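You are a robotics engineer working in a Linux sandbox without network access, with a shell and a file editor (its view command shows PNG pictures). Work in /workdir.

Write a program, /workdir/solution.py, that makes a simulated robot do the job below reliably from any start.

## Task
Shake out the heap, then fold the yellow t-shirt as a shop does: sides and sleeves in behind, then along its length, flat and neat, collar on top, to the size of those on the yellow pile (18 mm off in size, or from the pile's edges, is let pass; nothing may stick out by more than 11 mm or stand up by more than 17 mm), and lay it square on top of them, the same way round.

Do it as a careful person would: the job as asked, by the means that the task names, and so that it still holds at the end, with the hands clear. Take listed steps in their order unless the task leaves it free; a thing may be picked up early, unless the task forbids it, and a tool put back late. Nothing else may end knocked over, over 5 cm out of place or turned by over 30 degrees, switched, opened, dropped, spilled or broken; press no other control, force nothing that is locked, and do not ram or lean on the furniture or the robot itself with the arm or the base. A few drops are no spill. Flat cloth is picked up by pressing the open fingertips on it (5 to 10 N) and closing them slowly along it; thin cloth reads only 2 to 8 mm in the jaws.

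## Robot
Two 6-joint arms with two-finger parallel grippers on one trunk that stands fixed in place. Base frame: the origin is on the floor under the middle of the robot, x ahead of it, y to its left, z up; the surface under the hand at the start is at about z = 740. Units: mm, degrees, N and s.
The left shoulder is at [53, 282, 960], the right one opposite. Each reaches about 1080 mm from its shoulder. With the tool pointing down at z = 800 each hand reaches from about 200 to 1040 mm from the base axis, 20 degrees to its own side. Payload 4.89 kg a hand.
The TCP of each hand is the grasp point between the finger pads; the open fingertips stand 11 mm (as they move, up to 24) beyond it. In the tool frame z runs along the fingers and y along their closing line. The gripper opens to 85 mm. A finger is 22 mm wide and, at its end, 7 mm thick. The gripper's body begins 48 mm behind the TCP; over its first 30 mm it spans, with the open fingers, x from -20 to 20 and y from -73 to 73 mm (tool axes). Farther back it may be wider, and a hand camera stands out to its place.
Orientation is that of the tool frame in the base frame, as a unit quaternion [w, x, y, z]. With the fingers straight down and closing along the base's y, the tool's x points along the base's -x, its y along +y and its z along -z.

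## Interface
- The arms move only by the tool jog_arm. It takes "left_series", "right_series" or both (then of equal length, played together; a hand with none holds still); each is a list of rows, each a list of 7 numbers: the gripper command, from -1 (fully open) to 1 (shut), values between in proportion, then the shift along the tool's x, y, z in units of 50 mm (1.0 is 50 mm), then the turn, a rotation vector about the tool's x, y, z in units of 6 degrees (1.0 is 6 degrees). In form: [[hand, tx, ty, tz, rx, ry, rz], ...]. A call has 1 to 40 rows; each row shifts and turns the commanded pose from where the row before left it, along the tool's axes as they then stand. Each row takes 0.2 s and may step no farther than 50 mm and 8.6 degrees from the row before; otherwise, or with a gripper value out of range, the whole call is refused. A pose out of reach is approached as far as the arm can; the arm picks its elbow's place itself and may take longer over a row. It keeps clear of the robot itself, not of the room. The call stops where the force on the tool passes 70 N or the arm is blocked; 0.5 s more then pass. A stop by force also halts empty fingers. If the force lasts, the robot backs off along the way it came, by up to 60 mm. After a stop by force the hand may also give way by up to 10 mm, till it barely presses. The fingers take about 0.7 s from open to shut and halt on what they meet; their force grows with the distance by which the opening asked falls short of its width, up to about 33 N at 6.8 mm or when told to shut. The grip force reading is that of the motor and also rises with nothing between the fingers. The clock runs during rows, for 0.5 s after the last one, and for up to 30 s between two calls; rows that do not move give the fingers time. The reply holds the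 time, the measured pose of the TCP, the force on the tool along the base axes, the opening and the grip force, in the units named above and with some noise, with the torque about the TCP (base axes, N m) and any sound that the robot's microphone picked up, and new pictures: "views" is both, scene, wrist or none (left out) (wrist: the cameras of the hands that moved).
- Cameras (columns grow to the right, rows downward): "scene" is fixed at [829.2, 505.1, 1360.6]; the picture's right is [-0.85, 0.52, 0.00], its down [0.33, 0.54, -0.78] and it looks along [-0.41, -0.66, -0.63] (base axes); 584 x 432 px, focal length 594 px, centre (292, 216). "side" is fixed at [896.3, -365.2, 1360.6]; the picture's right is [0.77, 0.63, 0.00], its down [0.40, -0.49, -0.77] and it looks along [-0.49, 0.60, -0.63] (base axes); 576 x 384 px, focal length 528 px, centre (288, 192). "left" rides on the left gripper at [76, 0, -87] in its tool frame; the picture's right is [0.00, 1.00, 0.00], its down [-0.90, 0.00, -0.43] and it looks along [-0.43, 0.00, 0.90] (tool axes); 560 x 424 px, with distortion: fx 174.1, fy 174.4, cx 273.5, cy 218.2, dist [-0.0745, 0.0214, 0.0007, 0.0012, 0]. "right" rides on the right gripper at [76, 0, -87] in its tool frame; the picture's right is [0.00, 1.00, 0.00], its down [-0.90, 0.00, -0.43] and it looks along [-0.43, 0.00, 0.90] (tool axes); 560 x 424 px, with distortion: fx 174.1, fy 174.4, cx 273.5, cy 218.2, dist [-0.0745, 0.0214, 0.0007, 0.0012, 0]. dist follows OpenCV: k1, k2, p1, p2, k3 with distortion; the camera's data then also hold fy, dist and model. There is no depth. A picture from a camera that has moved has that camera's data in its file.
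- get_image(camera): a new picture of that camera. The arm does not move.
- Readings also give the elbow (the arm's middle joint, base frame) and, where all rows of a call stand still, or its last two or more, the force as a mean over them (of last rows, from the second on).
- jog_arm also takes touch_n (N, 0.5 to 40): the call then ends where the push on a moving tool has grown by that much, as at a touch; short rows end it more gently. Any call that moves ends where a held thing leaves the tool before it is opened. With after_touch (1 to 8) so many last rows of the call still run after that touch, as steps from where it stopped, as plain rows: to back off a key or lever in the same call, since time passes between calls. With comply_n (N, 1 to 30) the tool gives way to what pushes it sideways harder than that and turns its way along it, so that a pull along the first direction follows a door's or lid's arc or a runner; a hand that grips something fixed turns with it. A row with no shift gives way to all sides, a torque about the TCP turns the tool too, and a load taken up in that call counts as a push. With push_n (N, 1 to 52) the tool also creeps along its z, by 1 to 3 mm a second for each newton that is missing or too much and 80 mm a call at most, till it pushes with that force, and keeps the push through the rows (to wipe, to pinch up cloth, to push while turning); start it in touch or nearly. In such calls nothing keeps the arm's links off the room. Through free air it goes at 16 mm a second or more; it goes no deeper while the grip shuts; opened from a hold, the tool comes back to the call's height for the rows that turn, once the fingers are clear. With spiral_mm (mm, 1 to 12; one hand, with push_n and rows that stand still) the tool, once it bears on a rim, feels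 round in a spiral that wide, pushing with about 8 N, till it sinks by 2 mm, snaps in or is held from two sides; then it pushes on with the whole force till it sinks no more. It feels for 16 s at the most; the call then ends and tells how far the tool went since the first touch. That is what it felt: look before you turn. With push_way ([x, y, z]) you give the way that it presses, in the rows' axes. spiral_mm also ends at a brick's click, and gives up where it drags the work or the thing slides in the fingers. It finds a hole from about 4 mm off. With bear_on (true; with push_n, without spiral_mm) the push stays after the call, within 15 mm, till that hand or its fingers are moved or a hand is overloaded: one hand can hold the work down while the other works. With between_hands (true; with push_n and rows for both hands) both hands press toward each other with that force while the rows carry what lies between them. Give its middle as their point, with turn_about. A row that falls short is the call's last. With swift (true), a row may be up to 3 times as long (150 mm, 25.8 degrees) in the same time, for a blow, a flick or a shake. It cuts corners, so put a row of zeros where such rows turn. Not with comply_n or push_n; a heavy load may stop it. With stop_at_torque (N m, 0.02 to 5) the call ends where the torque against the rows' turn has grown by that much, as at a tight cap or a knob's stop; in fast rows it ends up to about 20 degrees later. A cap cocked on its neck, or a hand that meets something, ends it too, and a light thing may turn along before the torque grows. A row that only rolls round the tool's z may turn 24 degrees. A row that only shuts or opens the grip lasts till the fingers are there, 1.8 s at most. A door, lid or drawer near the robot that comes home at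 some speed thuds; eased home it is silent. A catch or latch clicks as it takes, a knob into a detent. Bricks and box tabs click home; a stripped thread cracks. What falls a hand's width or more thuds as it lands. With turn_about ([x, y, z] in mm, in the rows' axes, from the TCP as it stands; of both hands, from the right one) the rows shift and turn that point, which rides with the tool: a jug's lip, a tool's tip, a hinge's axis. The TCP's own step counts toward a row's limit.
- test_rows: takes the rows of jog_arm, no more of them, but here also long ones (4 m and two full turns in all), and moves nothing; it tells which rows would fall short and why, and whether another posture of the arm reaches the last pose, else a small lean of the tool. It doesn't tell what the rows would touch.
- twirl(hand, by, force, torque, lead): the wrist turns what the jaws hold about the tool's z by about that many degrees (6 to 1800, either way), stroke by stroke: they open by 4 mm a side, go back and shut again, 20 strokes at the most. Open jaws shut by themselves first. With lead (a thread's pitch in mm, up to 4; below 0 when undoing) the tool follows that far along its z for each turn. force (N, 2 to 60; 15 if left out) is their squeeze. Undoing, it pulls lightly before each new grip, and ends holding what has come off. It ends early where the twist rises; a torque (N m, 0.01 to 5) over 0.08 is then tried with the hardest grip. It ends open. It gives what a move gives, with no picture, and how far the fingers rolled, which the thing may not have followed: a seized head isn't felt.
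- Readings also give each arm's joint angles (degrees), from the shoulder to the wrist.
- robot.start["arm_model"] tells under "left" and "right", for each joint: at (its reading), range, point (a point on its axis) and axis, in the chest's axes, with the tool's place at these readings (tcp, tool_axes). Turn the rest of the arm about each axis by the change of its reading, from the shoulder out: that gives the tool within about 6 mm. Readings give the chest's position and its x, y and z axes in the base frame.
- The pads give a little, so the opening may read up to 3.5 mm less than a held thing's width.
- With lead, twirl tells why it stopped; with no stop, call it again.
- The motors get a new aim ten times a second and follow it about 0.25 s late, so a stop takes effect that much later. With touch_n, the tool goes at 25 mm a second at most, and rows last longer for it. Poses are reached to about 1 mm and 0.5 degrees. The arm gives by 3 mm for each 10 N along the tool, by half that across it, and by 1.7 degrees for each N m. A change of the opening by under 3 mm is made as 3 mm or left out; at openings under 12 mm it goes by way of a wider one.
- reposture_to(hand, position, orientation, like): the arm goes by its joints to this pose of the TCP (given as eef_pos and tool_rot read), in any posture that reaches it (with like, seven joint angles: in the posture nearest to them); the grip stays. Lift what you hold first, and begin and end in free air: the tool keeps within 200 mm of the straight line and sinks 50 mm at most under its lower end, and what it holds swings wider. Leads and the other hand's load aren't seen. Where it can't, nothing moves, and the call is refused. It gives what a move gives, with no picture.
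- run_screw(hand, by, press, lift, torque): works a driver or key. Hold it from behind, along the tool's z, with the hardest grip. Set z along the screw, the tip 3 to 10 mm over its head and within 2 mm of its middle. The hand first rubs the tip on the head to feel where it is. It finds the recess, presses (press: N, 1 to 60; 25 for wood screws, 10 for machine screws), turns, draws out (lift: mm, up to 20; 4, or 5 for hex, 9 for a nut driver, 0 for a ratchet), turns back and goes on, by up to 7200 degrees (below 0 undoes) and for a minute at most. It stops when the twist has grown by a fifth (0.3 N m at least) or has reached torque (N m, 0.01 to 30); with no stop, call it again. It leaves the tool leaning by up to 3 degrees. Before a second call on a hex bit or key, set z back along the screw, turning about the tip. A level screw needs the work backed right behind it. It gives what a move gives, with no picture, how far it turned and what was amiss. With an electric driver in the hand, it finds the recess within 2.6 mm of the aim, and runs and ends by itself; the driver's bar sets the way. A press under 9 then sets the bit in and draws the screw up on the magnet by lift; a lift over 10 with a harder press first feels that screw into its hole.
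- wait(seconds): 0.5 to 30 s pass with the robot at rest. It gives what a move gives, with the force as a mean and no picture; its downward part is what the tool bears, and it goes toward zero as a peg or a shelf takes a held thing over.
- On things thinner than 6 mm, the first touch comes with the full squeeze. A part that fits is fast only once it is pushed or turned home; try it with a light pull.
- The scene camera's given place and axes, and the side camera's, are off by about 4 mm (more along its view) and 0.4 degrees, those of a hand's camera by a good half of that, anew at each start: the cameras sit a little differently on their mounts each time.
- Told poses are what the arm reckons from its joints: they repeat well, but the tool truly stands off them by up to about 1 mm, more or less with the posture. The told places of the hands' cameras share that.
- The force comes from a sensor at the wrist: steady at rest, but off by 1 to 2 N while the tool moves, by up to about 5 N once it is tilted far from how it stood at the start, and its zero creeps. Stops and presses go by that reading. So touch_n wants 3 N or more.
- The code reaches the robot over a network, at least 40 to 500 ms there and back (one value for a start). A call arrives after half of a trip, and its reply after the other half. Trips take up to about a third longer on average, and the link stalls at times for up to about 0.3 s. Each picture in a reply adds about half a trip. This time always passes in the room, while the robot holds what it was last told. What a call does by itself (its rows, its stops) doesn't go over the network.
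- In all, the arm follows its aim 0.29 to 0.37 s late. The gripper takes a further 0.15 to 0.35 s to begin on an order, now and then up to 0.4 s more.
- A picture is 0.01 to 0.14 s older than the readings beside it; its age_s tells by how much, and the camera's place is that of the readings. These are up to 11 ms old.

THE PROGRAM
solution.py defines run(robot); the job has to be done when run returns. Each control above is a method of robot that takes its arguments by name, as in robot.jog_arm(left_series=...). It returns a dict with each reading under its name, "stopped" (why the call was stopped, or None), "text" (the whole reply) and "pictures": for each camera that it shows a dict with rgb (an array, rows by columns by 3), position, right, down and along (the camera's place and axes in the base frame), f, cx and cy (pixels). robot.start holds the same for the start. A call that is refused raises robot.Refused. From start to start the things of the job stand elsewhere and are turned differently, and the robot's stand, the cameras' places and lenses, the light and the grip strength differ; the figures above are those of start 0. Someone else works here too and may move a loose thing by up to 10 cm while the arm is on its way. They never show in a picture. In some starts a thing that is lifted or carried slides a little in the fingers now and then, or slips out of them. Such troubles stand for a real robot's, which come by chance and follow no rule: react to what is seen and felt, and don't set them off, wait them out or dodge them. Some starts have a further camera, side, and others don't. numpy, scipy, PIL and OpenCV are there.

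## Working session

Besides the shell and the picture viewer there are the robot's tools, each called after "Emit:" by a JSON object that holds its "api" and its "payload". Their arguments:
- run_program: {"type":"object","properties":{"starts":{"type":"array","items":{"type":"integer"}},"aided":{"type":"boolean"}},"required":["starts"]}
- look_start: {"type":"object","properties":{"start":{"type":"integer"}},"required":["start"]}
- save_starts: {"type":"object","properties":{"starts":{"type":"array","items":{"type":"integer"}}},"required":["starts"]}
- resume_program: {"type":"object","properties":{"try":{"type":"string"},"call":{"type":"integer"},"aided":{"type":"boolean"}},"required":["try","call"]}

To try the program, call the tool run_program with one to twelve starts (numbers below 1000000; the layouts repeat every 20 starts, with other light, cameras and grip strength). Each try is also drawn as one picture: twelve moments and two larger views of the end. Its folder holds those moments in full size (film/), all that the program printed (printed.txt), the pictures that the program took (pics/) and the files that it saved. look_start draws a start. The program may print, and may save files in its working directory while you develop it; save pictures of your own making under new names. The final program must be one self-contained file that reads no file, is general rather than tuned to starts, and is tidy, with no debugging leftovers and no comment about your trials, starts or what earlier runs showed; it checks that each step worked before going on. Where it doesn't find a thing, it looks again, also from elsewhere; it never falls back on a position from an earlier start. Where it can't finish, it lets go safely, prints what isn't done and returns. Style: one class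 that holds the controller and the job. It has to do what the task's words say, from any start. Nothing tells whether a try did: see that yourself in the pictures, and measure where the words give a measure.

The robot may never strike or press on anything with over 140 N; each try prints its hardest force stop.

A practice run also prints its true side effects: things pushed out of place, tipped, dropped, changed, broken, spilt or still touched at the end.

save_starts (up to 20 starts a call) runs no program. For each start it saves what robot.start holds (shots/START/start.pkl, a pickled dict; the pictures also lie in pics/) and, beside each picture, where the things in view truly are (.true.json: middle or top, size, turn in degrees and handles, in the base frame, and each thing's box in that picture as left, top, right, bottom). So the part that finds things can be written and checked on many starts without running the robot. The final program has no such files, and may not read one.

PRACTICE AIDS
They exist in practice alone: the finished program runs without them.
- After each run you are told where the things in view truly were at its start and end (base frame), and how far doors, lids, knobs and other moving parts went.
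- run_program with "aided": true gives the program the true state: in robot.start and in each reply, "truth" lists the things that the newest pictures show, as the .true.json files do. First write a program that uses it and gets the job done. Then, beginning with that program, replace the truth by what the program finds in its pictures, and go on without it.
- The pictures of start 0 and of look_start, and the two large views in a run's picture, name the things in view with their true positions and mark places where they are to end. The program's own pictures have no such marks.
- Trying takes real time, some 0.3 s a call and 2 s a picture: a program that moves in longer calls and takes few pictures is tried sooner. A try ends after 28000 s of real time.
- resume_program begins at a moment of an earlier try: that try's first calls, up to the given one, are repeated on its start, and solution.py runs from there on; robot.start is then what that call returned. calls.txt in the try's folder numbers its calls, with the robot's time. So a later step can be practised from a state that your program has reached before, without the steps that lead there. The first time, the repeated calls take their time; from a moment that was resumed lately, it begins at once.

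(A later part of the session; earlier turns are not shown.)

View /workdir/tmp/m.png

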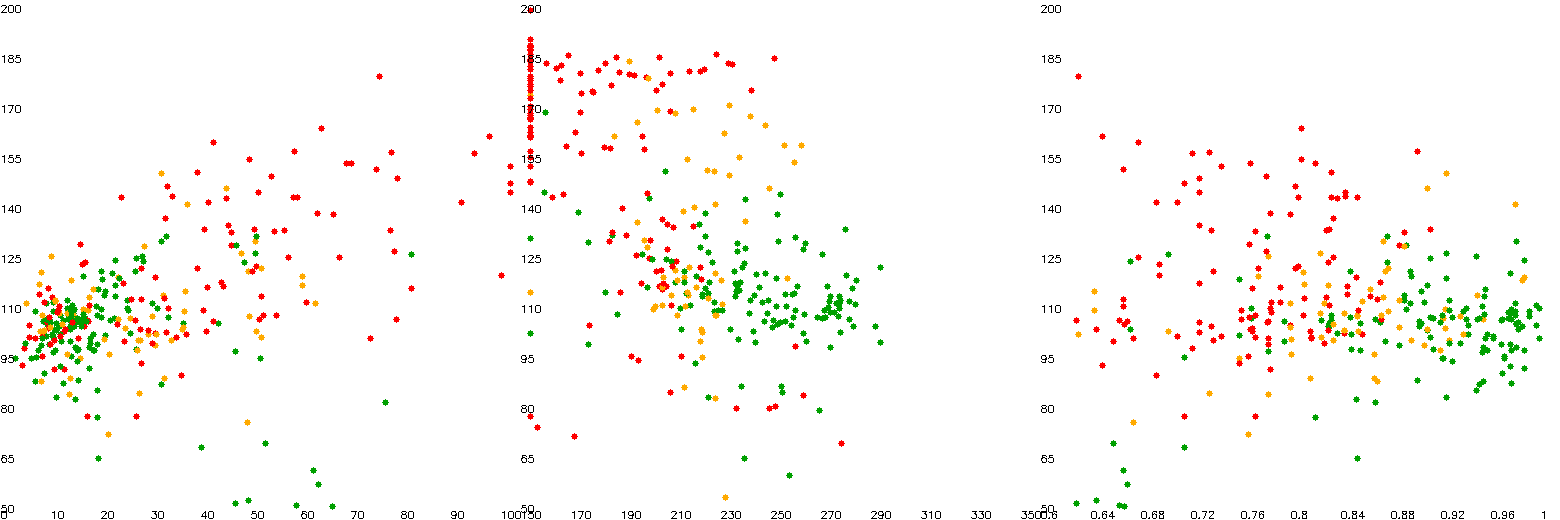

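```bash
cd /workdir && wc -l src/*.py && cat src/main.py
```

```text
   79 src/debug.py
  819 src/main.py
  898 total
"""Shake out a heaped t-shirt, fold it as a shop does and lay it on the pile."""
from types import SimpleNamespace

import cv2
import numpy as np
from scipy.spatial.transform import Rotation

HANDS = ("left", "right")
SIDE = {"left": 1, "right": -1}
OTHER = {"left": "right", "right": "left"}
DOWN = np.diag([-1.0, 1.0, -1.0])

TABLE = 740.0       # height of the table top
TIP = 24.0          # the shut fingertips stand this far beyond the TCP
OPEN = 85.0         # widest opening of the jaws
LEFT_LIMIT = 620.0  # the left wrist keeps to this side of the wall
MOST_ROLL = 168.0   # the last joint turns no farther
FOLD_X = 625.0      # the shirt is folded lying sideways, this far from the robot

# Top-down maps cover this part of the table: first index along x, second along y.
CELL = 2.0
CORNER = np.array([200.0, -660.0])
GRID = np.stack(np.meshgrid(np.arange(200.0, 1000, CELL), np.arange(-660.0, 680, CELL), indexing="ij"), -1)

# The outline of a wide-open finger in its hand's picture, in focal lengths from the centre.
FINGER_IN_VIEW = np.array([(0.37, 0.6), (0.29, 0.11), (0.46, 0.11), (0.92, 0.37), (2.0, 1.2), (2.0, 2.0)])

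# Rough measures of the open shirt, to recognise it by; the folds go by what is seen.
BODY_WIDTH = 355.0
BODY_LENGTH = 475.0
ARMPIT = 270.0


def unit(v):
    return np.asarray(v, float) / np.linalg.norm(v)


def heading(v):
    return float(np.degrees(np.arctan2(v[1], v[0])))


def direction(degrees):
    return np.array([np.cos(np.radians(degrees)), np.sin(np.radians(degrees))])


def left_of(v):
    return np.array([-v[1], v[0]])


def pose(xy, height, roll=0.0, tilt=(0.0, 0.0)):
    """A hand pose: fingertip x, y and height over the table, the roll about the fingers,
    and the tilt (degrees) of the fingers from straight down toward x and toward y."""
    return np.array([xy[0], xy[1], height, roll, tilt[0], tilt[1]], float)


def tool_frame(p):
    """The TCP and the tool's axes at a hand pose."""
    swing = Rotation.from_rotvec([p[5], -p[4], 0.0], degrees=True)
    axes = (swing * Rotation.from_euler("z", p[3], degrees=True)).as_matrix() @ DOWN
    return np.array([p[0], p[1], TABLE + p[2]]) - TIP * axes[:, 2], axes


def pair(middle, height, span, turn=0.0, pitch=0.0, leans=(0.0, 0.0)):
    """Poses of two hands that hold an edge between them, with the pads along that edge.
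    Both pitch ahead, and each leans its wrist away from the other one."""
    ahead = direction(turn)
    return {h: pose(np.asarray(middle) + SIDE[h] * span / 2 * left_of(ahead), height, turn - 90 * SIDE[h],
                    pitch * ahead - SIDE[h] * lean * left_of(ahead)) for h, lean in zip(HANDS, leans)}


def arm_heading(hand, point):
    """Where an arm points when its wrist stands over a point."""
    out = point[:2] - [60.0, 420.0 * SIDE[hand]]
    return heading(out) + SIDE[hand] * np.degrees(np.arcsin(min(133 / np.linalg.norm(out), 1)))


def arm_shape(hand, p):
    """The shoulder-to-wrist distance at a hand pose, and the arm as capsules (end, end, radius)."""
    tcp, axes = tool_frame(p)
    x, y, z = axes.T
    base = np.array([60.0, 420.0 * SIDE[hand], 960.0])
    wrist3 = tcp - 242 * z
    swing = arm_heading(hand, wrist3)
    ahead, across = np.r_[direction(swing), 0], np.r_[direction(swing + 90), 0]
    inward = -SIDE[hand] * across
    wrist2 = wrist3 - 100 * unit(np.cross(z, across))
    wrist1 = wrist2 - 127 * inward
    far, high = (wrist1 - base) @ ahead, wrist1[2] - base[2]
    stretch = np.hypot(far, high)
    rise = np.arctan2(high, far) + np.arccos(np.clip((425**2 + stretch**2 - 392**2) / (850 * stretch), -1, 1))
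    elbow = base + 425 * (np.cos(rise) * ahead + [0, 0, np.sin(rise)])
    capsules = [(elbow, wrist1, 42), (wrist1, wrist2, 42), (wrist2, wrist3, 42),
                (base + 138 * inward, elbow + 138 * inward, 55), (elbow + 138 * inward, elbow, 58),
                (wrist3 - 20 * z, tcp - 130 * z, 42), (tcp - 130 * z, tcp - 10 * z, 30),
                (tcp - 55 * z - 45 * y, tcp - 55 * z + 45 * y, 30), (tcp - 100 * z, tcp - 87 * z + 76 * x, 25)]
    return stretch, capsules


def in_reach(hand, p):
    """The pose, with the fingers leaning away from the shoulder or toward it as far as reach needs."""
    swing = arm_heading(hand, p[:2] - 266 * np.sin(np.radians(p[4:])))
    p = np.r_[p[:3], np.clip(p[3], swing - MOST_ROLL, swing + MOST_ROLL), p[4:]]
    outward = unit(p[:2] - [60.0, 420.0 * SIDE[hand]])
    leaning = lambda degrees: p + np.r_[0, 0, 0, 0, degrees * outward]
    stretch = arm_shape(hand, p)[0]
    if 175 <= stretch <= 803:
        return p
    low, high = 0.0, (80.0 - p[4:] @ outward if stretch > 803 else -50.0)
    for _ in range(9):
        middle = (low + high) / 2
        now = arm_shape(hand, leaning(middle))[0]
        if now <= 803 if stretch > 803 else now >= 175:
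            high = middle
        else:
            low = middle
    return leaning(high)


def room_at(poses):
    """How much room (mm) is left at these poses: to the other arm, the wall and the end of reach."""
    shapes = {h: arm_shape(h, poses[h]) for h in HANDS}
    share = np.linspace(0, 1, 12)[:, None]
    spots = {h: np.concatenate([a + share * (b - a) for a, b, _ in shapes[h][1]]) for h in HANDS}
    radii = {h: np.repeat([r for _, _, r in shapes[h][1]], len(share)) for h in HANDS}
    apart = np.linalg.norm(spots["left"][:, None] - spots["right"], axis=2)
    between = (apart - radii["left"][:, None] - radii["right"]).min()
    return min(between - 20, LEFT_LIMIT - spots["left"][:, 1].max(), *(3 * (816 - shapes[h][0]) for h in HANDS))


def project(camera, points):
    """Where points of the base frame show in a camera's picture."""
    ray = points - np.asarray(camera["position"])
    depth = np.maximum(ray @ np.asarray(camera["along"]), 1.0)
    x, y = ray @ np.asarray(camera["right"]) / depth, ray @ np.asarray(camera["down"]) / depth
    k1, k2, p1, p2, k3 = camera.get("dist", np.zeros(5))
    r2 = np.minimum(x * x + y * y, 9.0)
    gain = 1 + k1 * r2 + k2 * r2**2 + k3 * r2**3
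    x, y = x * gain + 2 * p1 * x * y + p2 * (r2 + 2 * x * x), y * gain + p1 * (r2 + 2 * y * y) + 2 * p2 * x * y
    return camera["f"] * x + camera["cx"], camera.get("fy", camera["f"]) * y + camera["cy"]


def blobs(mask):
    """The connected parts of a map with their holes filled, largest first."""
    mask = cv2.morphologyEx(mask.astype(np.uint8), cv2.MORPH_OPEN, np.ones((3, 3), np.uint8))
    outlines = cv2.findContours(mask, cv2.RETR_EXTERNAL, cv2.CHAIN_APPROX_SIMPLE)[0]
    outlines = sorted((c for c in outlines if cv2.contourArea(c) * CELL**2 > 2500), key=cv2.contourArea, reverse=True)
    return [cv2.drawContours(np.zeros_like(mask), [c], -1, 1, -1) > 0 for c in outlines]


def sample(mask, points):
    """A map's values at points of the table."""
    cell = np.rint((points - CORNER) / CELL).astype(int)
    return mask[np.clip(cell[..., 0], 0, mask.shape[0] - 1), np.clip(cell[..., 1], 0, mask.shape[1] - 1)]


def outermost(points, way, depth=6.0):
    """The middle of the points that lie farthest along a direction."""
    along = points @ way
    best = points[along.argmax()]
    return points[(along > along.max() - depth) & (np.linalg.norm(points - best, axis=1) < 60)].mean(0)


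def edges(points, ahead, low, high):
    """The right and the left edge of an outline, as the median over a stretch along a direction."""
    along, across = points @ ahead, points @ left_of(ahead)
    slices = [across[abs(along - s) <= 2] for s in np.arange(low, high + 1, 4.0)]
    found = [(s.min() - CELL / 2, s.max() + CELL / 2) for s in slices if len(s)]
    if not found:
        raise RuntimeError("an edge of the cloth is not where it should be")
    return np.median(found, axis=0)


def fit_rectangle(points, near):
    """Middle, heading, length and width of a roughly rectangular outline that lies near a heading."""
    turn = near
    for _ in range(3):
        ahead = direction(turn)
        along = points @ ahead
        middle, reach = (along.min() + along.max()) / 2, np.ptp(along)
        back = edges(points, ahead, middle - 0.38 * reach, middle - 0.08 * reach)
        front = edges(points, ahead, middle + 0.02 * reach, middle + 0.32 * reach)
        turn += np.degrees((front - back).mean() / (0.4 * reach))
    ahead = direction(turn)
    along = points @ ahead
    low, high = np.percentile(along, [0.3, 99.7])
    right, left = edges(points, ahead, low + 30, high - 45)
    return SimpleNamespace(middle=(low + high) / 2 * ahead + (right + left) / 2 * left_of(ahead),
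                           turn=turn, length=high - low + CELL, width=left - right)


class ShirtFolder:
    """Moves both arms, looks through the hand cameras and carries out the job."""

    def __init__(self, robot):
        self.robot = robot
        self.state = robot.start
        self.aim = {h: self.measured(h, 0.0) for h in HANDS}
        self.opening = {h: float(self.state[h + "_width"]) for h in HANDS}
        self.holding = set()
        self.wood = {}
        self.pile = None
        self.tray = np.zeros(GRID.shape[:2], bool)
        self.clear = -90.0  # the table is free to the left of this y
        self.lane = 200.0

    # ---- moving ----

    def frame(self, hand):
        w, x, y, z = self.state[hand + "_tool_rot"]
        return np.array(self.state[hand + "_eef_pos"], float), Rotation.from_quat([x, y, z, w]).as_matrix()

    def measured(self, hand, near_roll):
        """The hand's pose as the robot reads it."""
        tcp, axes = self.frame(hand)
        finger = axes[:, 2]
        tilt = finger[:2] / max(np.linalg.norm(finger[:2]), 1e-9) * np.degrees(np.arccos(np.clip(-finger[2], -1, 1)))
        upright = Rotation.from_rotvec([-tilt[1], tilt[0], 0.0], degrees=True).apply(axes[:, 1])
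        roll = (heading(upright) - 90 - near_roll + 180) % 360 - 180 + near_roll
        tip = tcp + TIP * finger
        return pose(tip, tip[2] - TABLE, roll, tilt)

    def plan(self, legs, step=45.0, turn=8.0):
        """Poses of both hands, row by row, along legs that each give the goal of one hand or both."""
        aim = dict(self.aim)
        path = [{h: in_reach(h, aim[h]) for h in HANDS}]
        for leg in legs:
            start, aim = aim, {**aim, **leg}
            at = lambda share: {h: in_reach(h, start[h] + share * (aim[h] - start[h])) for h in HANDS}
            marks = np.linspace(0, 1, 13)
            coarse = [at(share) for share in marks]
            cost = [max(max(np.linalg.norm(tool_frame(b[h])[0] - tool_frame(a[h])[0]) / step,
                            np.linalg.norm((b[h] - a[h])[3:]) / turn) for h in HANDS) + 1e-6
                    for a, b in zip(coarse, coarse[1:])]
            spent = np.r_[0, np.cumsum(cost)]
            rows = int(np.ceil(spent[-1]))
            path += [at(np.interp(spent[-1] * k / rows, spent, marks)) for k in range(1, rows + 1)]
        return path[1:], aim

    def room_along(self, legs):
        return min(map(room_at, self.plan(legs)[0]))

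    def roomy(self, choices, enough=12.0):
        """The first of several ways (lists of legs) that leaves the arms room, or else the roomiest."""
        tried = []
        for legs in choices:
            tried.append((self.room_along(legs), legs))
            if tried[-1][0] >= enough:
                break
        return max(tried, key=lambda t: t[0])[1]

    def rows_for(self, path, hands, limit):
        """Rows of jog_arm that take the hands along a path; steps over the limit are divided."""
        series = {h: [] for h in hands}
        frames = {h: self.frame(h) for h in hands}
        for poses in path:
            steps = {}
            for h in hands:
                (tcp, axes), frames[h] = frames[h], tool_frame(poses[h])
                steps[h] = axes.T @ (frames[h][0] - tcp), Rotation.from_matrix(axes.T @ frames[h][1])
            parts = int(max(max(np.linalg.norm(shift) / 49.5, np.degrees(spin.magnitude()) / 8.5)
                            for shift, spin in steps.values()) / limit) + 1
            for h, (shift, spin) in steps.items():
                share = spin.as_rotvec(degrees=True) / parts
                for k in range(parts):
                    local = Rotation.from_rotvec(-k * share, degrees=True).apply(shift / parts)
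                    series[h].append([self.grip_command(h), *(local / 50).tolist(), *(share / 6).tolist()])
        return series

    def grip_command(self, hand):
        return float(np.clip(1 - 2 * self.opening[hand] / OPEN, -1, 1))

    def jog(self, series, **options):
        """One call of the robot; what a hand holds must still be there afterwards."""
        self.state = self.robot.jog_arm(**{h + "_series": rows for h, rows in series.items()}, **options)
        for h in self.holding:
            if self.state[h + "_width"] < 0.6:
                self.take_up_poses()
                raise RuntimeError(f"the cloth slipped from the {h} hand")

    def take_up_poses(self):
        self.aim = {h: self.measured(h, self.aim[h][3]) for h in HANDS}

    def move(self, *legs, step=45.0, settle=0, let_go=(), **options):
        """Move along the legs and check the arrival. let_go: hands that first open where they stand."""
        path, aim = self.plan(legs, step * (3 if options.get("swift") else 1))
        if min(map(room_at, path)) < min(-20, room_at(self.aim_in_reach()) - 5):
            raise RuntimeError("there is no room for the next move")
        hands = [h for h in HANDS if h in let_go or any(h in leg for leg in legs)]
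        self.holding -= set(let_go)
        series = self.rows_for(path + path[-1:] * settle, hands, 3 if options.get("swift") else 1)
        if let_go:
            series = {h: [[self.grip_command(h), 0, 0, 0, 0, 0, 0]] + rows for h, rows in series.items()}
        views = options.pop("views", "none")
        count = len(series[hands[0]])
        for first in range(0, count, 40):
            self.jog({h: rows[first:first + 40] for h, rows in series.items()},
                     views=views if first + 40 >= count else "none", **options)
            if self.state["stopped"]:
                break
        missed = max(np.linalg.norm(self.frame(h)[0] - tool_frame(path[-1][h])[0]) for h in hands)
        if self.state["stopped"] or missed > 15:
            self.take_up_poses()
            if "touch_n" not in options:
                raise RuntimeError(f"a move ended early ({self.state['stopped'] or 'out of reach'})")
        else:
            self.aim = aim

    def aim_in_reach(self):
        return {h: in_reach(h, self.aim[h]) for h in HANDS}

    def shifted(self, hands, x=0.0, y=0.0, up=0.0):
        return {h: self.aim[h] + [x, y, up, 0, 0, 0] for h in hands}

    def span(self):
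        return float(np.linalg.norm((self.aim["left"] - self.aim["right"])[:3]))

    # ---- handling cloth ----

    @staticmethod
    def approach(spots, aside=None):
        """The legs that bring the fingertips down on spots (poses on the table) while another hand goes
< truncated lines 326-550 >
...       self.move({**self.shifted([hand], up=160), **self.parked(OTHER[hand])}, {hand: pose((450, 130), 590, roll)})
        self.shake([hand])
        self.move({hand: pose((335, 130), 555, roll)}, {hand: pose(end, 30, roll)})

    @staticmethod
    def ways_behind(shirt, end):
        far = shirt.points[np.linalg.norm(shirt.points - end, axis=1).argmax()]
        return [direction(heading(far - end) + off) for off in (0, 25, -25, 50, -50)]

    def take_by_far_corners(self, shirt):
        """Whatever state the shirt is in, get two corners that lie far apart and lay it out by them."""
        middle = shirt.points.mean(0)
        ways = sorted((direction(a) for a in range(0, 360, 20)), key=lambda w: -((shirt.points - middle) @ w).max())
        hand = self.take_tip(shirt, ways, HANDS)
        end = np.array([860.0, 130.0])
        self.trail(hand, end)
        self.release([hand], self.shifted([hand], up=120))
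        shirt = self.find_shirt()
        self.take_tip(shirt, self.ways_behind(shirt, end), ["right"])
        end = np.array([890.0, self.lane - 225])
        self.trail("right", end)
        shirt = self.shirt_in(self.look({"left": pose((560, 190), 300)}))
        if not shirt:
            raise RuntimeError("the shirt is not in sight")
        self.take_tip(shirt, self.ways_behind(shirt, end), ["left"], keep_other=True)
        self.lift_pair(380, slack=110)
        self.shake(HANDS)
        self.lay(340, (770, self.lane))
        return [self.aim[h][:2] - [40, 0] for h in HANDS]

    def take_side(self, shirt, corner, sleeve, flip, scoop):
        """Pinch a hem corner and a sleeve, if the hands can, and lay the shirt out sideways by them.
        With flip it turns over. With scoop the fingers take up the very edge, which leaves no crease."""
        inward = direction(heading(corner - sleeve) - 90)
        hands = HANDS if ((shirt.points.mean(0) - corner) @ inward > 0) == flip else HANDS[::-1]
        inward *= np.sign((shirt.points.mean(0) - corner) @ inward)
        points = dict(zip(hands, (corner, sleeve)))
        along = unit(points["left"] - points["right"])
        turn = (heading(along) + 90) % 360 - 180
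        for h, point in points.items():
            into = unit(shirt.points[np.linalg.norm(shirt.points - point, axis=1) < 50].mean(0) - point)
            points[h] = point + (14 * inward + 20 * (into @ along) * along if scoop else 22 * into)
        for leans in ((0, 0), (0, 20), (20, 0), (20, 20), (0, -20), (0, 35)):
            spots = {h: pose(points[h], 0, turn - 90 * SIDE[h], -SIDE[h] * lean * along) for h, lean in zip(HANDS, leans)}
            if self.can_pinch(spots):
                break
        else:
            return False
        self.pinch(spots, *((32, dict.fromkeys(HANDS, inward)) if scoop else (40,)))
        self.lift_pair(550, slack=70)
        self.shake(HANDS)
        if hands[0] == "left":
            self.lay(490, (FOLD_X + 190, self.clear + 305), 13)
        else:
            self.lay(490, (FOLD_X + 190, self.clear + 10 + self.span() / 2), -7)
        return True

    def lift_pair(self, height, slack):
        """Lift what both hands hold till it hangs in front of the robot, and stretch it."""
        span = self.span()
        middle = (self.aim["left"] + self.aim["right"])[:2] / 2
        turn = (heading(self.aim["left"] - self.aim["right"]) + 90) % 360 - 180
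        goal = np.array([500.0, self.lane])
        self.move(*self.roomy([self.shifted(HANDS, up=70)] + [
            pair(middle + share * (goal - middle), 70 + share**0.6 * (height - 70), span, turn * (1 - share**lag))
            for share in (0.33, 0.67, 1.0)] for lag in (2.0, 1.0, 0.5)))
        self.stretch(min(slack, 540 - span))

    def take_by_trailing_corner(self, shirt, ends):
        """From a shirt laid out by far corners, take the corner that trails and its neighbour."""
        tip = outermost(shirt.points, np.array([-1.0, 0.0]))
        ends = [outermost(shirt.points[np.linalg.norm(shirt.points - e, axis=1) < 120], unit([0.5, SIDE[h]]))
                for h, e in zip(HANDS, ends)]
        end = min(ends, key=lambda e: np.linalg.norm(e - tip))
        sleeve_trails = (ends[0] + ends[1])[0] / 2 - tip[0] > 280
        return self.take_side(shirt, *((end, tip) if sleeve_trails else (tip, end)), flip=True, scoop=False)

    def turn_over(self, shirt, body):
        """Turn an open shirt over by its nearer side, which trailed and so lies smoother."""
        top = shirt.points[(shirt.points - body.hem) @ body.up > ARMPIT + 40]
        sides = [(corner, outermost(top, side * left_of(body.up))) for corner, side in zip(body.corners, (1, -1))]
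        sides.sort(key=lambda ends: ends[0][0] + ends[1][0])
        return any(self.take_side(shirt, *ends, flip=flip, scoop=self.scoops(body)) for flip in (True, False) for ends in sides)

    def scoops(self, body):
        return body.fit > 0.8

    def lies_ready(self, body, flat, lenience):
        """Face down, flat and straight, with both sleeves spread, where the hands can fold it."""
        if not flat or body.face_up or body.fit < 0.9 - 0.02 * lenience:
            return False
        middle = flat.collar + BODY_LENGTH / 2 * flat.ahead
        return (abs(flat.ahead[0]) < 0.25 and abs(middle[0] - FOLD_X) < 50 and abs(middle[1] - self.clear - 240) < 50
                and flat.lengths.min() > BODY_LENGTH - 32 - 6 * lenience and np.ptp(flat.lengths) < 32 + 6 * lenience
                and flat.widths.min() > BODY_WIDTH - 30 - 5 * lenience and abs(flat.slant) < 5 + lenience
                and flat.sleeves.min() > 4000 - 700 * lenience)

    def shake_out(self):
        """Work the shirt, step by step, from whatever state it is in till it lies ready to be folded."""
        ends, sideways = None, False
        for step in range(16):
            shirt = self.find_shirt()
            body = self.find_body(shirt)
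            if body.fit > (0.62 if sideways else 0.72):
                flat = self.measure_flat(shirt, body)
                if self.lies_ready(body, flat, step // 4):
                    return shirt, flat
                sideways = self.turn_over(shirt, body)
            else:
                sideways = bool(ends) and self.take_by_trailing_corner(shirt, ends)
            ends = None if sideways else self.take_by_far_corners(shirt)
        raise RuntimeError("the shirt would not lie flat")

    # ---- folding ----

    def arch(self, goals, height, tilt, more_lean):
        """The legs that carry pinched points over to the goals, the fingers turning to point back,
        and two more that draw the fingers out beyond."""
        legs = [{} for _ in range(10)]
        for h, goal in goals.items():
            start = self.aim[h]
            way = goal - start[:2]
            onward = unit(way)
            lean = start[4:] @ left_of(onward) * left_of(onward)
            swing = more_lean * unit(goals[OTHER[h]] - goal) - tilt * onward
            for leg, angle in zip(legs, np.linspace(0, np.pi, 9)[1:]):
                up = 0.39 * np.linalg.norm(way) * np.sin(angle) + height * min(1, 2 * angle / np.pi)
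                leg[h] = pose(start[:2] + way * (1 - np.cos(angle)) / 2, up, start[3], lean + swing * angle / np.pi)
            legs[8][h] = legs[7][h] + np.r_[24 * onward, 12, 0, 0, 0]
            legs[9][h] = legs[7][h] + np.r_[36 * onward, 100, 0, 0, 0]
        return legs

    def fold_over(self, goals, height, tilt):
        """Carry the pinched edge over to the goals and let go."""
        legs = self.roomy((self.arch(goals, height, tilt - less, lean)
                           for less, lean in ((0, 0), (0, 10), (15, 10), (30, 10), (40, 15))), 20)
        self.move(*legs[:8], step=35)
        self.release(HANDS, *legs[8:], width=26, step=30)

    def fold_side(self, shirt, flat, side):
        """Fold a side in, by its sleeve and its hem corner."""
        outward = side * left_of(flat.ahead)
        along, out = (shirt.points - flat.collar) @ flat.ahead, (shirt.points - flat.collar) @ outward
        sleeve = outermost(shirt.points[(along > 90) & (along < 165)], outward, 5.0) - 12 * outward
        hem = flat.lengths[1 + side]
        corner = flat.collar + (hem - 24) * flat.ahead + (out[abs(along - hem + 28) < 12].max() - 13) * outward
        turn = heading(outward * np.sign(outward[0]))
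        points = dict(zip(HANDS, sorted((sleeve, corner), key=lambda p: -p[1])))
        self.pinch({h: pose(points[h], 0, turn - 90 * SIDE[h]) for h in HANDS}, 31, dict.fromkeys(HANDS, -outward))
        goals = {}
        for h in HANDS:
            held = self.aim[h][:2]
            goals[h] = held - outward * (2 * ((held - flat.collar) @ outward - self.pile.width / 2) + 17)
        self.fold_over(goals, 20, 50)

    def side_errors(self, shirt, flat):
        """How far the right and the left edge lie outside the pile's width, from the chest to the hem."""
        at = flat.collar @ flat.ahead
        found = np.array([edges(shirt.points, flat.ahead, at + s - 12, at + s + 12) for s in (60, 140, 240, 330, 415)])
        return ((found - flat.collar @ left_of(flat.ahead)) * [-1, 1] - self.pile.width / 2).T

    def fold_sides(self, shirt, flat):
        middle = flat.collar + BODY_LENGTH / 2 * flat.ahead
        self.fold_side(shirt, flat, 1)
        shirt = self.find_shirt()
        self.side_errors(shirt, flat)
        self.fold_side(shirt, flat, -1)
        shirt = self.look_at_folded(middle, 330)
        self.side_errors(shirt, flat)
        return shirt

    def end_points(self, shirt, ahead, inset):
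        """Two points on the end of the folded shirt, this far in from its sides: the left one first."""
        end = (shirt.points @ ahead).max()
        right, left = edges(shirt.points, ahead, end - 60, end - 25)
        return [across * left_of(ahead) - edges(shirt.points, left_of(ahead), across - 10, across + 10)[0] * ahead
                for across in (left - inset, right + inset)]

    def pinch_end(self, points, ahead, rolls, bite, tilt=0.0):
        """Scoop up all the layers at two points of an end (for the left and the right hand)."""
        width = bite + 6
        apart = unit(points[0] - points[1])
        for lean in (10, 15, 20):
            spots = {h: pose(point - (bite - width / 2) * ahead, 0, roll, -tilt * ahead - SIDE[h] * lean * apart)
                     for h, point, roll in zip(HANDS, points, rolls)}
            if self.room_along(self.approach(spots)) > 25:
                break
        self.pinch(spots, width, dict.fromkeys(HANDS, -ahead))

    def fold_length(self, shirt, ahead):
        """Bring the hem over to the shoulders, with the left hand at the farther corner."""
        collar = np.percentile(shirt.points @ ahead, 0.1)
        middle = edges(shirt.points, ahead, collar + 50, collar + 200).mean() * left_of(ahead)
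        away = left_of(ahead) * np.sign(left_of(ahead)[0])
        self.pinch_end(sorted(self.end_points(shirt, ahead, 28), key=lambda p: -p[0]), ahead, [heading(away)] * 2, 32)
        along = 2 * (collar + self.pile.length) - np.mean([self.aim[h][:2] @ ahead for h in HANDS])
        self.fold_over({h: along * ahead + middle + SIDE[h] * self.span() / 2 * away for h in HANDS}, 24, 30)
        return middle + (collar + self.pile.length / 2) * ahead

    # ---- stacking ----

    def measure_packet(self, middle, ahead):
        shirt = self.look_at_folded(middle, 250)
        packet = fit_rectangle(shirt.points, heading(ahead))
        packet.grips = self.end_points(shirt, direction(packet.turn), 27)
        return packet

    def stack(self, packet):
        """Take the folded shirt by its fold, let it hang and lay it on the pile, collar on top."""
        ahead = direction(packet.turn)
        self.pinch_end(packet.grips, ahead, [packet.turn - 90 * SIDE[h] for h in HANDS], 36, tilt=6)
        span = self.span()
        held = (self.aim["left"] + self.aim["right"])[:2] / 2
        off_middle = (held - packet.middle) @ left_of(ahead)
        hanging = held - 100 * ahead
        lift = ((held - 10 * ahead, 55, 1), (held - 90 * ahead, 185, 1), (hanging, 290, 1),
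                ((hanging + [600, 60]) / 2, 310, 0.5), ((600, 60), 310, 0))
        self.move(*self.roomy(([pair(place, up, span, share * packet.turn, 0, (share * lean,) * 2)
                                for place, up, share in lift] for lean in (12, 18, 25, 32)), 22), step=35)
        pile, way = self.pile, direction(self.pile.turn)
        end = 24 - packet.length / 2
        steps = ((225, 300, 0.6), (212, 255, 0.6), (160, 203, 0.6), (50, 98, 0.8), (0, 60, 1), (-25, 90, 1), (-30, 150, 0.5))
        legs = self.roomy([pair(pile.middle + (end + along) * way + off_middle * left_of(way), up, span, pile.turn,
                                share * pitch, (lean, 0)) for along, up, share in steps]
                          for pitch, lean in ((25, 0), (25, 15), (18, 25), (10, 25), (0, 25)))
        self.move(legs[0], step=40, settle=2)
        self.move(*legs[1:5], step=25)
        self.release(HANDS, *legs[5:], step=25)

    # ---- the job ----

    def let_go(self):
        """Put down what is still held, on the clear part of the table, and raise the open hands."""
        self.take_up_poses()
        held = [h for h in self.holding if self.state[h + "_width"] >= 0.6]
        self.holding = set()
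        empty = [h for h in HANDS if h not in held]
        if empty:
            self.release(empty, {h: self.aim[h] + [0, 0, max(0, 130 - self.aim[h][2]), 0, 0, 0] for h in empty})
        if len(held) == 2:
            self.move(pair((520, self.lane), max(self.aim["left"][2], 200), self.span()),
                      pair((740, self.lane), 40, self.span()))
        elif held:
            hand = held[0]
            self.move({**self.parked(OTHER[hand]), hand: pose((520, 160), max(self.aim[hand][2], 300), self.aim[hand][3])},
                      {hand: pose((740, 200), 40, self.aim[hand][3])})
        if held:
            self.release(held, self.shifted(held, up=120))

    def attempt(self):
        if not self.pile:
            self.find_pile()
        shirt, flat = self.shake_out()
        middle = self.fold_length(self.fold_sides(shirt, flat), flat.ahead)
        self.stack(self.measure_packet(middle, flat.ahead))
        self.move(self.parked("left"))
        self.measure_pile(self.pile.middle)

    def work(self):
        """Do the job; after a setback let go safely and begin again from how the shirt then lies."""
        for _ in range(6):
            try:
                return self.attempt()
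            except (RuntimeError, self.robot.Refused) as setback:
                print(f"Setback: {setback}.")
            try:
                self.let_go()
            except (RuntimeError, self.robot.Refused) as setback:
                print(f"Setback while letting go: {setback}.")
        print("Not done: the shirt does not lie folded on the pile.")


def run(robot):
    ShirtFolder(robot).work()
```

```bash
cd /workdir && cat src/debug.py && ls tools runs | head -150
```

```text
# ======== development only ========
import time, traceback
T0 = time.time()
LOG = open("log.txt", "w")
def _log(*a):
    print(*a, file=LOG, flush=True)
def _truth(self):
    for t in self.state.get("truth") or []:
        if t["name"] == "yellow t-shirt":
            return {k: t.get(k) for k in ("own_corners", "neck", "top_z", "lies_open", "corners")}
def _fmt(v):
    if isinstance(v, SimpleNamespace):
        return {k: _fmt(x) for k, x in vars(v).items() if not (isinstance(x, np.ndarray) and x.size > 12)}
    if isinstance(v, np.ndarray): return v.round(2 if abs(v).max() <= 1 else 0).tolist() if 0 < v.size < 13 else "arr"
    if isinstance(v, (float, np.floating)): return round(float(v), 2)
    if isinstance(v, (list, tuple)): return [_fmt(x) for x in v]
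    if isinstance(v, dict): return {k: _fmt(x) for k, x in v.items()}
    return v if not isinstance(v, np.bool_) else bool(v)
CALLS = [0]
CAP = 360
def _wrap(name, before=True, after=True, truth=False):
    if name not in ShirtFolder.__dict__: return
    f = ShirtFolder.__dict__[name]
    static = isinstance(f, staticmethod)
    g = f.__func__ if static else f
    def w(self, *a, **k):
        if before: _log(f"[t={self.state['t']:.0f} c{CALLS[0]}] > {name}", _fmt([x for x in a if not isinstance(x, SimpleNamespace)]), _fmt(k) or "")
        r = g(*a, **k) if static else g(self, *a, **k)
        if after: _log(f"[t={self.state['t']:.0f} c{CALLS[0]}] < {name}", _fmt(r), *(("w", self.state["left_width"], self.state["right_width"],
                        "aim", _fmt(self.aim["left"][:3]), _fmt(self.aim["right"][:3])) if name in ("pinch", "stretch") else ()), (_truth(self) or "") if truth else "")
        return r
    setattr(ShirtFolder, name, w)
_jog = ShirtFolder.jog
def jog(self, series, **o):
    CALLS[0] += 1
    if self.state["t"] > CAP: raise TimeoutError("dev cap")
    try:
        _jog(self, series, **o)
    finally:
        if (self.state["stopped"] and "touch_n" not in o) or "out of reach" in self.state["text"]:
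            _log("   STOP c%d" % CALLS[0], self.state["stopped"], [l for l in self.state["text"].split("\n") if "reach" in l], self.state["left_wrist_force"], self.state["right_wrist_force"])
ShirtFolder.jog = jog
for n in ("take_by_far_corners", "take_by_trailing_corner", "take_side", "fold_side", "fold_length", "stack", "let_go"):
    _wrap(n, after=False)
for n in ("pinch", "stretch", "find_body", "measure_flat", "measure_pile", "lies_ready", "side_errors", "measure_packet"):
    _wrap(n, before=False)
_wrap("find_shirt", before=False, truth=True)
_wrap("look_at_folded", before=False, truth=True)

def _pat(f):
    way = direction(f.pile.turn)
    f.opening["right"] = 60
    roll = f.pile.turn
    for along, across in ((-100, 50), (-100, -50), (0, 0)):
        spot = f.pile.middle + along * way + across * left_of(way)
        f.move({"right": pose(spot, 105, roll)}, {"right": pose(spot, 75, roll)})
        f.move({"right": pose(spot, 45, roll)}, touch_n=6)
        _log("pat", along, across, _fmt(f.aim["right"][:3]))
        f.move({"right": pose(spot, 105, roll)})
    f.look({"right": pose(f.pile.middle + [-20, 0], 220)})
    _log("PATTED", _truth(f))

def run(robot):
    f = ShirtFolder(robot)
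    variant = int(round(robot.start['left_eef_pos'][0] * 10)) % 2
    _log('variant', variant)
    try:
        f.work()
        _log("DONE t=%.0f" % f.state["t"], _truth(f))
        if _truth(f) and _truth(f)["top_z"] > 795 and f.state["t"] < CAP - 40: _pat(f)
    except TimeoutError as e:
        print("CAP", e)
    except Exception:
        traceback.print_exc()
    _log("END t=%.0f" % f.state["t"], _truth(f))
    piles = [t for t in f.state.get("truth") or [] if t["name"].startswith("folded")]
    if piles: _log("PILE", max(piles, key=lambda t: t["centre"][2]))
runs:
002_start19
003_start0
004_start10
004_start16
004_start4
005_start10
006_start10
007_start10
008_start10
009_start10
010_start10
011_start10
012_start10
013_start0
013_start1
013_start2
014_start10
015_start10
016_start10
017_start10
018_start0
018_start1
018_start10
018_start11
018_start2
018_start3
018_start4
018_start5
018_start6
018_start7
018_start8
018_start9
019_start10
019_start11
019_start12
019_start13
019_start14
019_start15
019_start16
019_start17
019_start18
019_start19
019_start8
019_start9
020_start0
020_start1
020_start11
020_start13
020_start16
020_start2
020_start3
020_start4
020_start5
020_start6
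020_start7
020_start9

tools:
chroma.py
dataset.py
dry.py
fake.py
fitcol.py
fitcol2.py
fitcol3.py
fitcol_b.py
geo.py
kin.py
last.sh
lays.py
looks.py
mont.py
off.py
piles.py
seq.py
show.py
steps.sh
tops.py
```

```bash
cd /workdir && sed -n 320,555p src/main.py
```

```text
    def approach(spots, aside=None):
        """The legs that bring the fingertips down on spots (poses on the table) while another hand goes
        aside. Where the hands are to stand close, the right one comes in from its own side."""
        close = len(spots) == 2 and abs(spots["left"][1] - spots["right"][1]) < 120
        steps = ((140, -130), (80, 0), (8, 0)) if close else ((140, 0), (8, 0))
        legs = [{h: p + [0, y * (h == "right"), up, 0, 0, 0] for h, p in spots.items()} for up, y in steps]
        legs[0].update(aside or {})
        return legs

    def pinch(self, spots, width=40.0, sweep=None, aside=None):
        """Press the open fingertips on the cloth and shut them along it. With sweep (a direction for
        each hand) the leading finger stays where it is and the other one comes all the way."""
        for h in spots:
            self.opening[h] = width
        self.move(*self.approach(spots, aside))
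        series = {}
        for h in spots:
            slide = np.r_[sweep[h], 0] * (width / 2 - 2) / 4 if sweep else np.array([0.1, 0, 0])
            shift = (self.frame(h)[1].T @ slide / 50).tolist()
            start = self.grip_command(h)
            series[h] = ([[start, 0, 0, 0, 0, 0, 0]] * 2
                         + [[start + (1 - start) * share, *shift, 0, 0, 0] for share in (0.2, 0.4, 0.6, 1.0)]
                         + [[1, 0.002, 0, 0, 0, 0, 0], [1, -0.002, 0, 0, 0, 0, 0]])
            self.opening[h] = 0.0
        self.jog(series, push_n=7)
        self.take_up_poses()
        for h in spots:
            if self.state[h + "_width"] < 0.6:
                raise RuntimeError(f"the {h} hand pinched nothing")
            self.holding.add(h)

    def release(self, hands, *legs, width=38.0, **options):
        """Open the jaws, then move along the legs."""
        for h in hands:
            self.opening[h] = width
        self.move(*legs, let_go=hands, **options)

    def shake(self, hands):
        jerks = [(-30, 45), (40, -45), (-30, 45), (40, -45), (0, 0)]
        self.move(*[self.shifted(hands, x=x, up=up) for x, up in jerks], settle=2, swift=True)

    def stretch(self, most):
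        """Draw the hands apart till the cloth between them is taut, and ease off again."""
        along = (self.aim["left"] - self.aim["right"])[:2] / self.span()
        apart = lambda by: {h: self.aim[h] + np.r_[SIDE[h] * by / 2 * along, 0, 0, 0, 0] for h in HANDS}
        self.move(apart(most), touch_n=3)
        if self.state["stopped"]:
            self.move(apart(-16))

    def lay(self, depth, end, turn=0.0):
        """Draw what hangs from both hands out on the table, away from the robot, and let go.
        It is laid less turned than asked where the arms have no room."""
        steps = ((depth + 40, depth + 25), (depth - 10, depth - 45), (70, 45), (0, 10), (-32, 11), (-40, 80))
        legs = self.roomy([pair(np.asarray(end) - back * direction(share * turn), up, self.span(), share * turn)
                           for back, up in steps] for share in (1.0, 0.75, 0.5, 0.25, 0.0))
        self.move(*legs[:4])
        self.release(HANDS, *legs[4:], step=35)

    # ---- seeing ----

    def top_down(self, hand, height):
        """What a hand's newest picture shows of a level plane: maps of seen, yellow and blue."""
        camera = self.state["pictures"][hand]
        columns, rows = project(camera, np.dstack([GRID, np.full(GRID.shape[:2], TABLE + height)]))
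        light = np.log(cv2.GaussianBlur(camera["rgb"].astype(np.float32), (0, 0), 0.6) + 8)
        red, green, blue = np.moveaxis(light, -1, 0)
        free = np.ones(red.shape, np.uint8)
        outline = np.r_[FINGER_IN_VIEW, FINGER_IN_VIEW[::-1] * [-1, 1]] * camera["f"] + [camera["cx"], camera["cy"]]
        cv2.fillPoly(free, [outline.astype(np.int32)], 0)
        layers = np.dstack([2 * green - red - blue, red - blue, free]).astype(np.float32)
        yellowness, warmth, seen = np.moveaxis(
            cv2.remap(layers, columns.astype(np.float32), rows.astype(np.float32), cv2.INTER_LINEAR), -1, 0)
        seen = seen > 0.99
        if hand not in self.wood:
            table = seen & (GRID[..., 0] > 350)
            self.wood[hand] = np.median(yellowness[table]), np.median(warmth[table])
        return (seen, seen & (yellowness - self.wood[hand][0] > 0.23), seen & (warmth - self.wood[hand][1] < -1.0))

    @staticmethod
    def agreed(views):
        """Where all the views that see a place show cloth or tray, and where they show yellow and blue."""
        seen = np.any([v[0] for v in views], axis=0)
        every = lambda maps: seen & np.all([m | ~v[0] for m, v in zip(maps, views)], axis=0)
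        close = lambda m: cv2.morphologyEx(m.astype(np.uint8), cv2.MORPH_CLOSE, np.ones((5, 5), np.uint8)) > 0
        return every([close(v[1] | v[2]) for v in views]), every([v[1] for v in views]), every([v[2] for v in views])

    def look(self, goals, height=6.0, via=()):
        """Look down from these hand poses, between the open fingers."""
        self.opening.update({h: OPEN for h in goals})
        self.move(*via, goals, settle=1, views="wrist")
        return [self.top_down(h, height) for h in goals]

    def shirt_in(self, views):
        """The outline of the loose shirt and of the print on it, or None."""
        filled, yellow, blue = self.agreed(views)
        for part in blobs(filled & ~self.tray):
            if (part & yellow).sum() > 0.4 * part.sum():
                return SimpleNamespace(mask=part, points=GRID[part], blue=part & blue)
        return None

    def find_shirt(self):
        """Look for the loose shirt with both hands, from other places if need be."""
        for ahead, aside, up in ((0, 0, 0), (-140, 0, 40), (100, 60, 0), (0, -300, 40)):
            views = self.look({h: pose((630 + ahead, self.lane + aside + 140 * SIDE[h]), 370 + up) for h in HANDS})
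            shirt = self.shirt_in(views)
            if shirt:
                return shirt
        raise RuntimeError("the shirt is not in sight")

    def look_at_folded(self, middle, height):
        """Look from over two opposite corners, so that thick edges show at their true places."""
        views = self.look({h: pose(middle + [70 + 100 * SIDE[h], 130 * SIDE[h]], height) for h in HANDS}, 12.0)
        return self.shirt_in(views) or self.find_shirt()

    def find_pile(self):
        """Find the tray, then measure the top shirt on it and tell its collar end by the print."""
        for x, y in ((600, -250), (480, -330), (720, -330), (600, -50)):
            views = self.look({"left": pose((600, y + 480), 360), "right": pose((x, y), 360)}, 14.0)
            filled, yellow, blue = self.agreed(views[1:])
            for part in blobs(filled):
                middle, size, _ = cv2.minAreaRect(GRID[part].astype(np.float32))
                boxy = part.sum() * CELL**2 > 0.85 * size[0] * size[1]
                if boxy and 180 < min(size) and max(size) < 350 and (part & blue).sum() > 0.15 * part.sum():
                    self.tray = cv2.dilate(part.astype(np.uint8), np.ones((9, 9), np.uint8)) > 0
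                    self.clear = float(np.clip(GRID[part][:, 1].max() + 45, -80, 20))
                    self.lane = float(np.clip(self.clear + 240, 185, 230))
                    self.pile = self.measure_pile(np.array(middle))
                    return
        raise RuntimeError("the pile is not in sight")

    def measure_pile(self, middle):
        """Seen from across the pile, each edge of the top shirt hides the one below it."""
        views = []
        for offset in ((-20, -90), (120, -90), (120, 90), (-20, 90)):
            views += self.look({"right": pose(middle + offset, 190)}, 38.0)
        filled, yellow, blue = self.agreed(views)
        cloth = GRID[yellow & self.tray]
        if len(cloth) < 3000:
            raise RuntimeError("the pile is not in sight")
        hull = cv2.convexHull(np.rint((cloth[:, ::-1] - CORNER[::-1]) / CELL).astype(np.int32))
        top = cv2.fillConvexPoly(np.zeros(filled.shape, np.uint8), hull, 1)
        logo = GRID[blue & (cv2.erode(top, np.ones((9, 9), np.uint8)) > 0)]
        pile = fit_rectangle(GRID[top > 0], heading(GRID[top > 0].mean(0) - logo.mean(0)))
        # The rounded edges lie in shade and are not seen as yellow.
        pile.middle += 3 * direction(pile.turn)
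        pile.length += 10
        pile.width += 4
        return pile

    @staticmethod
    def find_body(shirt):
        """Where the body of an open shirt fits the outline best: hem, direction to the collar, fit (0 to 1)."""
        across, along = np.meshgrid(np.arange(-216.0, 217, 8), np.arange(-40.0, 441, 8))
        margin = np.minimum(BODY_WIDTH / 2 - abs(across), along)
        inside = margin > 6
        outside = (margin < -6) & (along < ARMPIT - 40)
        rim = inside & (margin < 50) & (along < ARMPIT)
        weight = (0.5 * inside / inside.sum() + 0.5 * rim / rim.sum() - outside / outside.sum()).astype(np.float32)
        middle = shirt.points.mean(0)
        steps = np.arange(-400.0, 401, 8)
        best = None
        for turn in range(0, 360, 3):
            up = direction(turn)
            patch = sample(shirt.mask, middle + steps[:, None, None] * up + steps[None, :, None] * left_of(up))
            score = cv2.matchTemplate(patch.astype(np.float32), weight, cv2.TM_CCORR)
            row, column = np.unravel_index(score.argmax(), score.shape)
            if best is None or score.max() > best.fit:
                hem = middle + (steps[row] + 40) * up + (steps[column] + 216) * left_of(up)
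                best = SimpleNamespace(fit=float(score.max()), hem=hem, up=up)
        best.corners = []
        for side in (1, -1):
            near = shirt.points[np.linalg.norm(shirt.points - best.hem - side * 150 * left_of(best.up), axis=1) < 150]
            best.corners.append(outermost(near if len(near) else shirt.points,
                                          unit(side * left_of(best.up) - best.up), 3.0))
        best.face_up = shirt.blue.sum() * CELL**2 > 1500
        return best

    @staticmethod
    def measure_flat(shirt, body):
        """The axis, collar, hem and width of a shirt that lies open, and how far it is from straight."""
        points, ahead = shirt.points, -body.up
        hull = cv2.approxPolyDP(cv2.convexHull(points.astype(np.float32)), 2.0, True)[:, 0]
        chords = [(a, b) for a, b in zip(hull, np.roll(hull, 1, axis=0))
                  if np.linalg.norm(a - b) > 70 and (body.hem - (a + b) / 2) @ ahead > BODY_LENGTH - 130]
        if not chords:
            return None
        collar = np.mean(min(chords, key=lambda c: abs(unit(c[0] - c[1]) @ ahead)), axis=0)
        hem = (points @ ahead).max()
        low, high = (edges(points, ahead, hem - back - 60, hem - back) for back in (170, 50))
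        slant = heading(ahead) + np.degrees((high - low).mean() / 120)
        waist = (hem - 140) * ahead + (low + high).mean() / 2 * left_of(ahead)
        ahead = unit(waist - collar)
        across = collar @ left_of(ahead)
        lengths = [-edges(points, left_of(ahead), across + side - 20, across + side + 20)[0] - collar @ ahead
                   for side in (-130, 0, 130)]
        out = (points - collar) @ left_of(ahead)
        return SimpleNamespace(collar=collar, ahead=ahead, lengths=np.array(lengths), widths=np.ptp([low, high], axis=1),
                               slant=(slant - heading(ahead) + 180) % 360 - 180,
                               sleeves=np.array([(side * out > BODY_WIDTH / 2 + 8).sum() * CELL**2 for side in (1, -1)]))

    # ---- shaking out ----

    def can_pinch(self, spots, aside=None):
        upright = all(np.linalg.norm(in_reach(h, p)[4:] - p[4:]) < 14 for h, p in spots.items())
        turnable = all(abs(in_reach(h, p)[3] - p[3]) < 15 for h, p in spots.items())
        return upright and turnable and self.room_along(self.approach(spots, aside)) > 12

    @staticmethod
    def parked(hand):
        return {hand: pose((560, 440) if hand == "left" else (520, -300), 300)}

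    def take_tip(self, shirt, ways, hands, keep_other=False):
        """Pinch the end of the cloth that lies farthest along the first direction that a hand can take."""
        for way in ways:
            for hand in hands:
                roll = (heading(way) + 90 + 40 * SIDE[hand]) % 180 - 90 - 40 * SIDE[hand]
                spots = {hand: pose(outermost(shirt.points, way) - 15 * way, 0, roll)}
                aside = None if keep_other else self.parked(OTHER[hand])
                if self.can_pinch(spots, aside):
                    self.pinch(spots, width=46, aside=aside)
                    return hand
        raise RuntimeError("the shirt is out of reach")

    def trail(self, hand, end):
        """Shake the shirt by one hand and draw it out, so that its lowest corner ends up farthest behind."""
        roll = self.aim[hand][3]
        self.move({**self.shifted([hand], up=160), **self.parked(OTHER[hand])}, {hand: pose((450, 130), 590, roll)})
        self.shake([hand])
        self.move({hand: pose((335, 130), 555, roll)}, {hand: pose(end, 30, roll)})

    @staticmethod
    def ways_behind(shirt, end):
        far = shirt.points[np.linalg.norm(shirt.points - end, axis=1).argmax()]
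        return [direction(heading(far - end) + off) for off in (0, 25, -25, 50, -50)]

    def take_by_far_corners(self, shirt):
```

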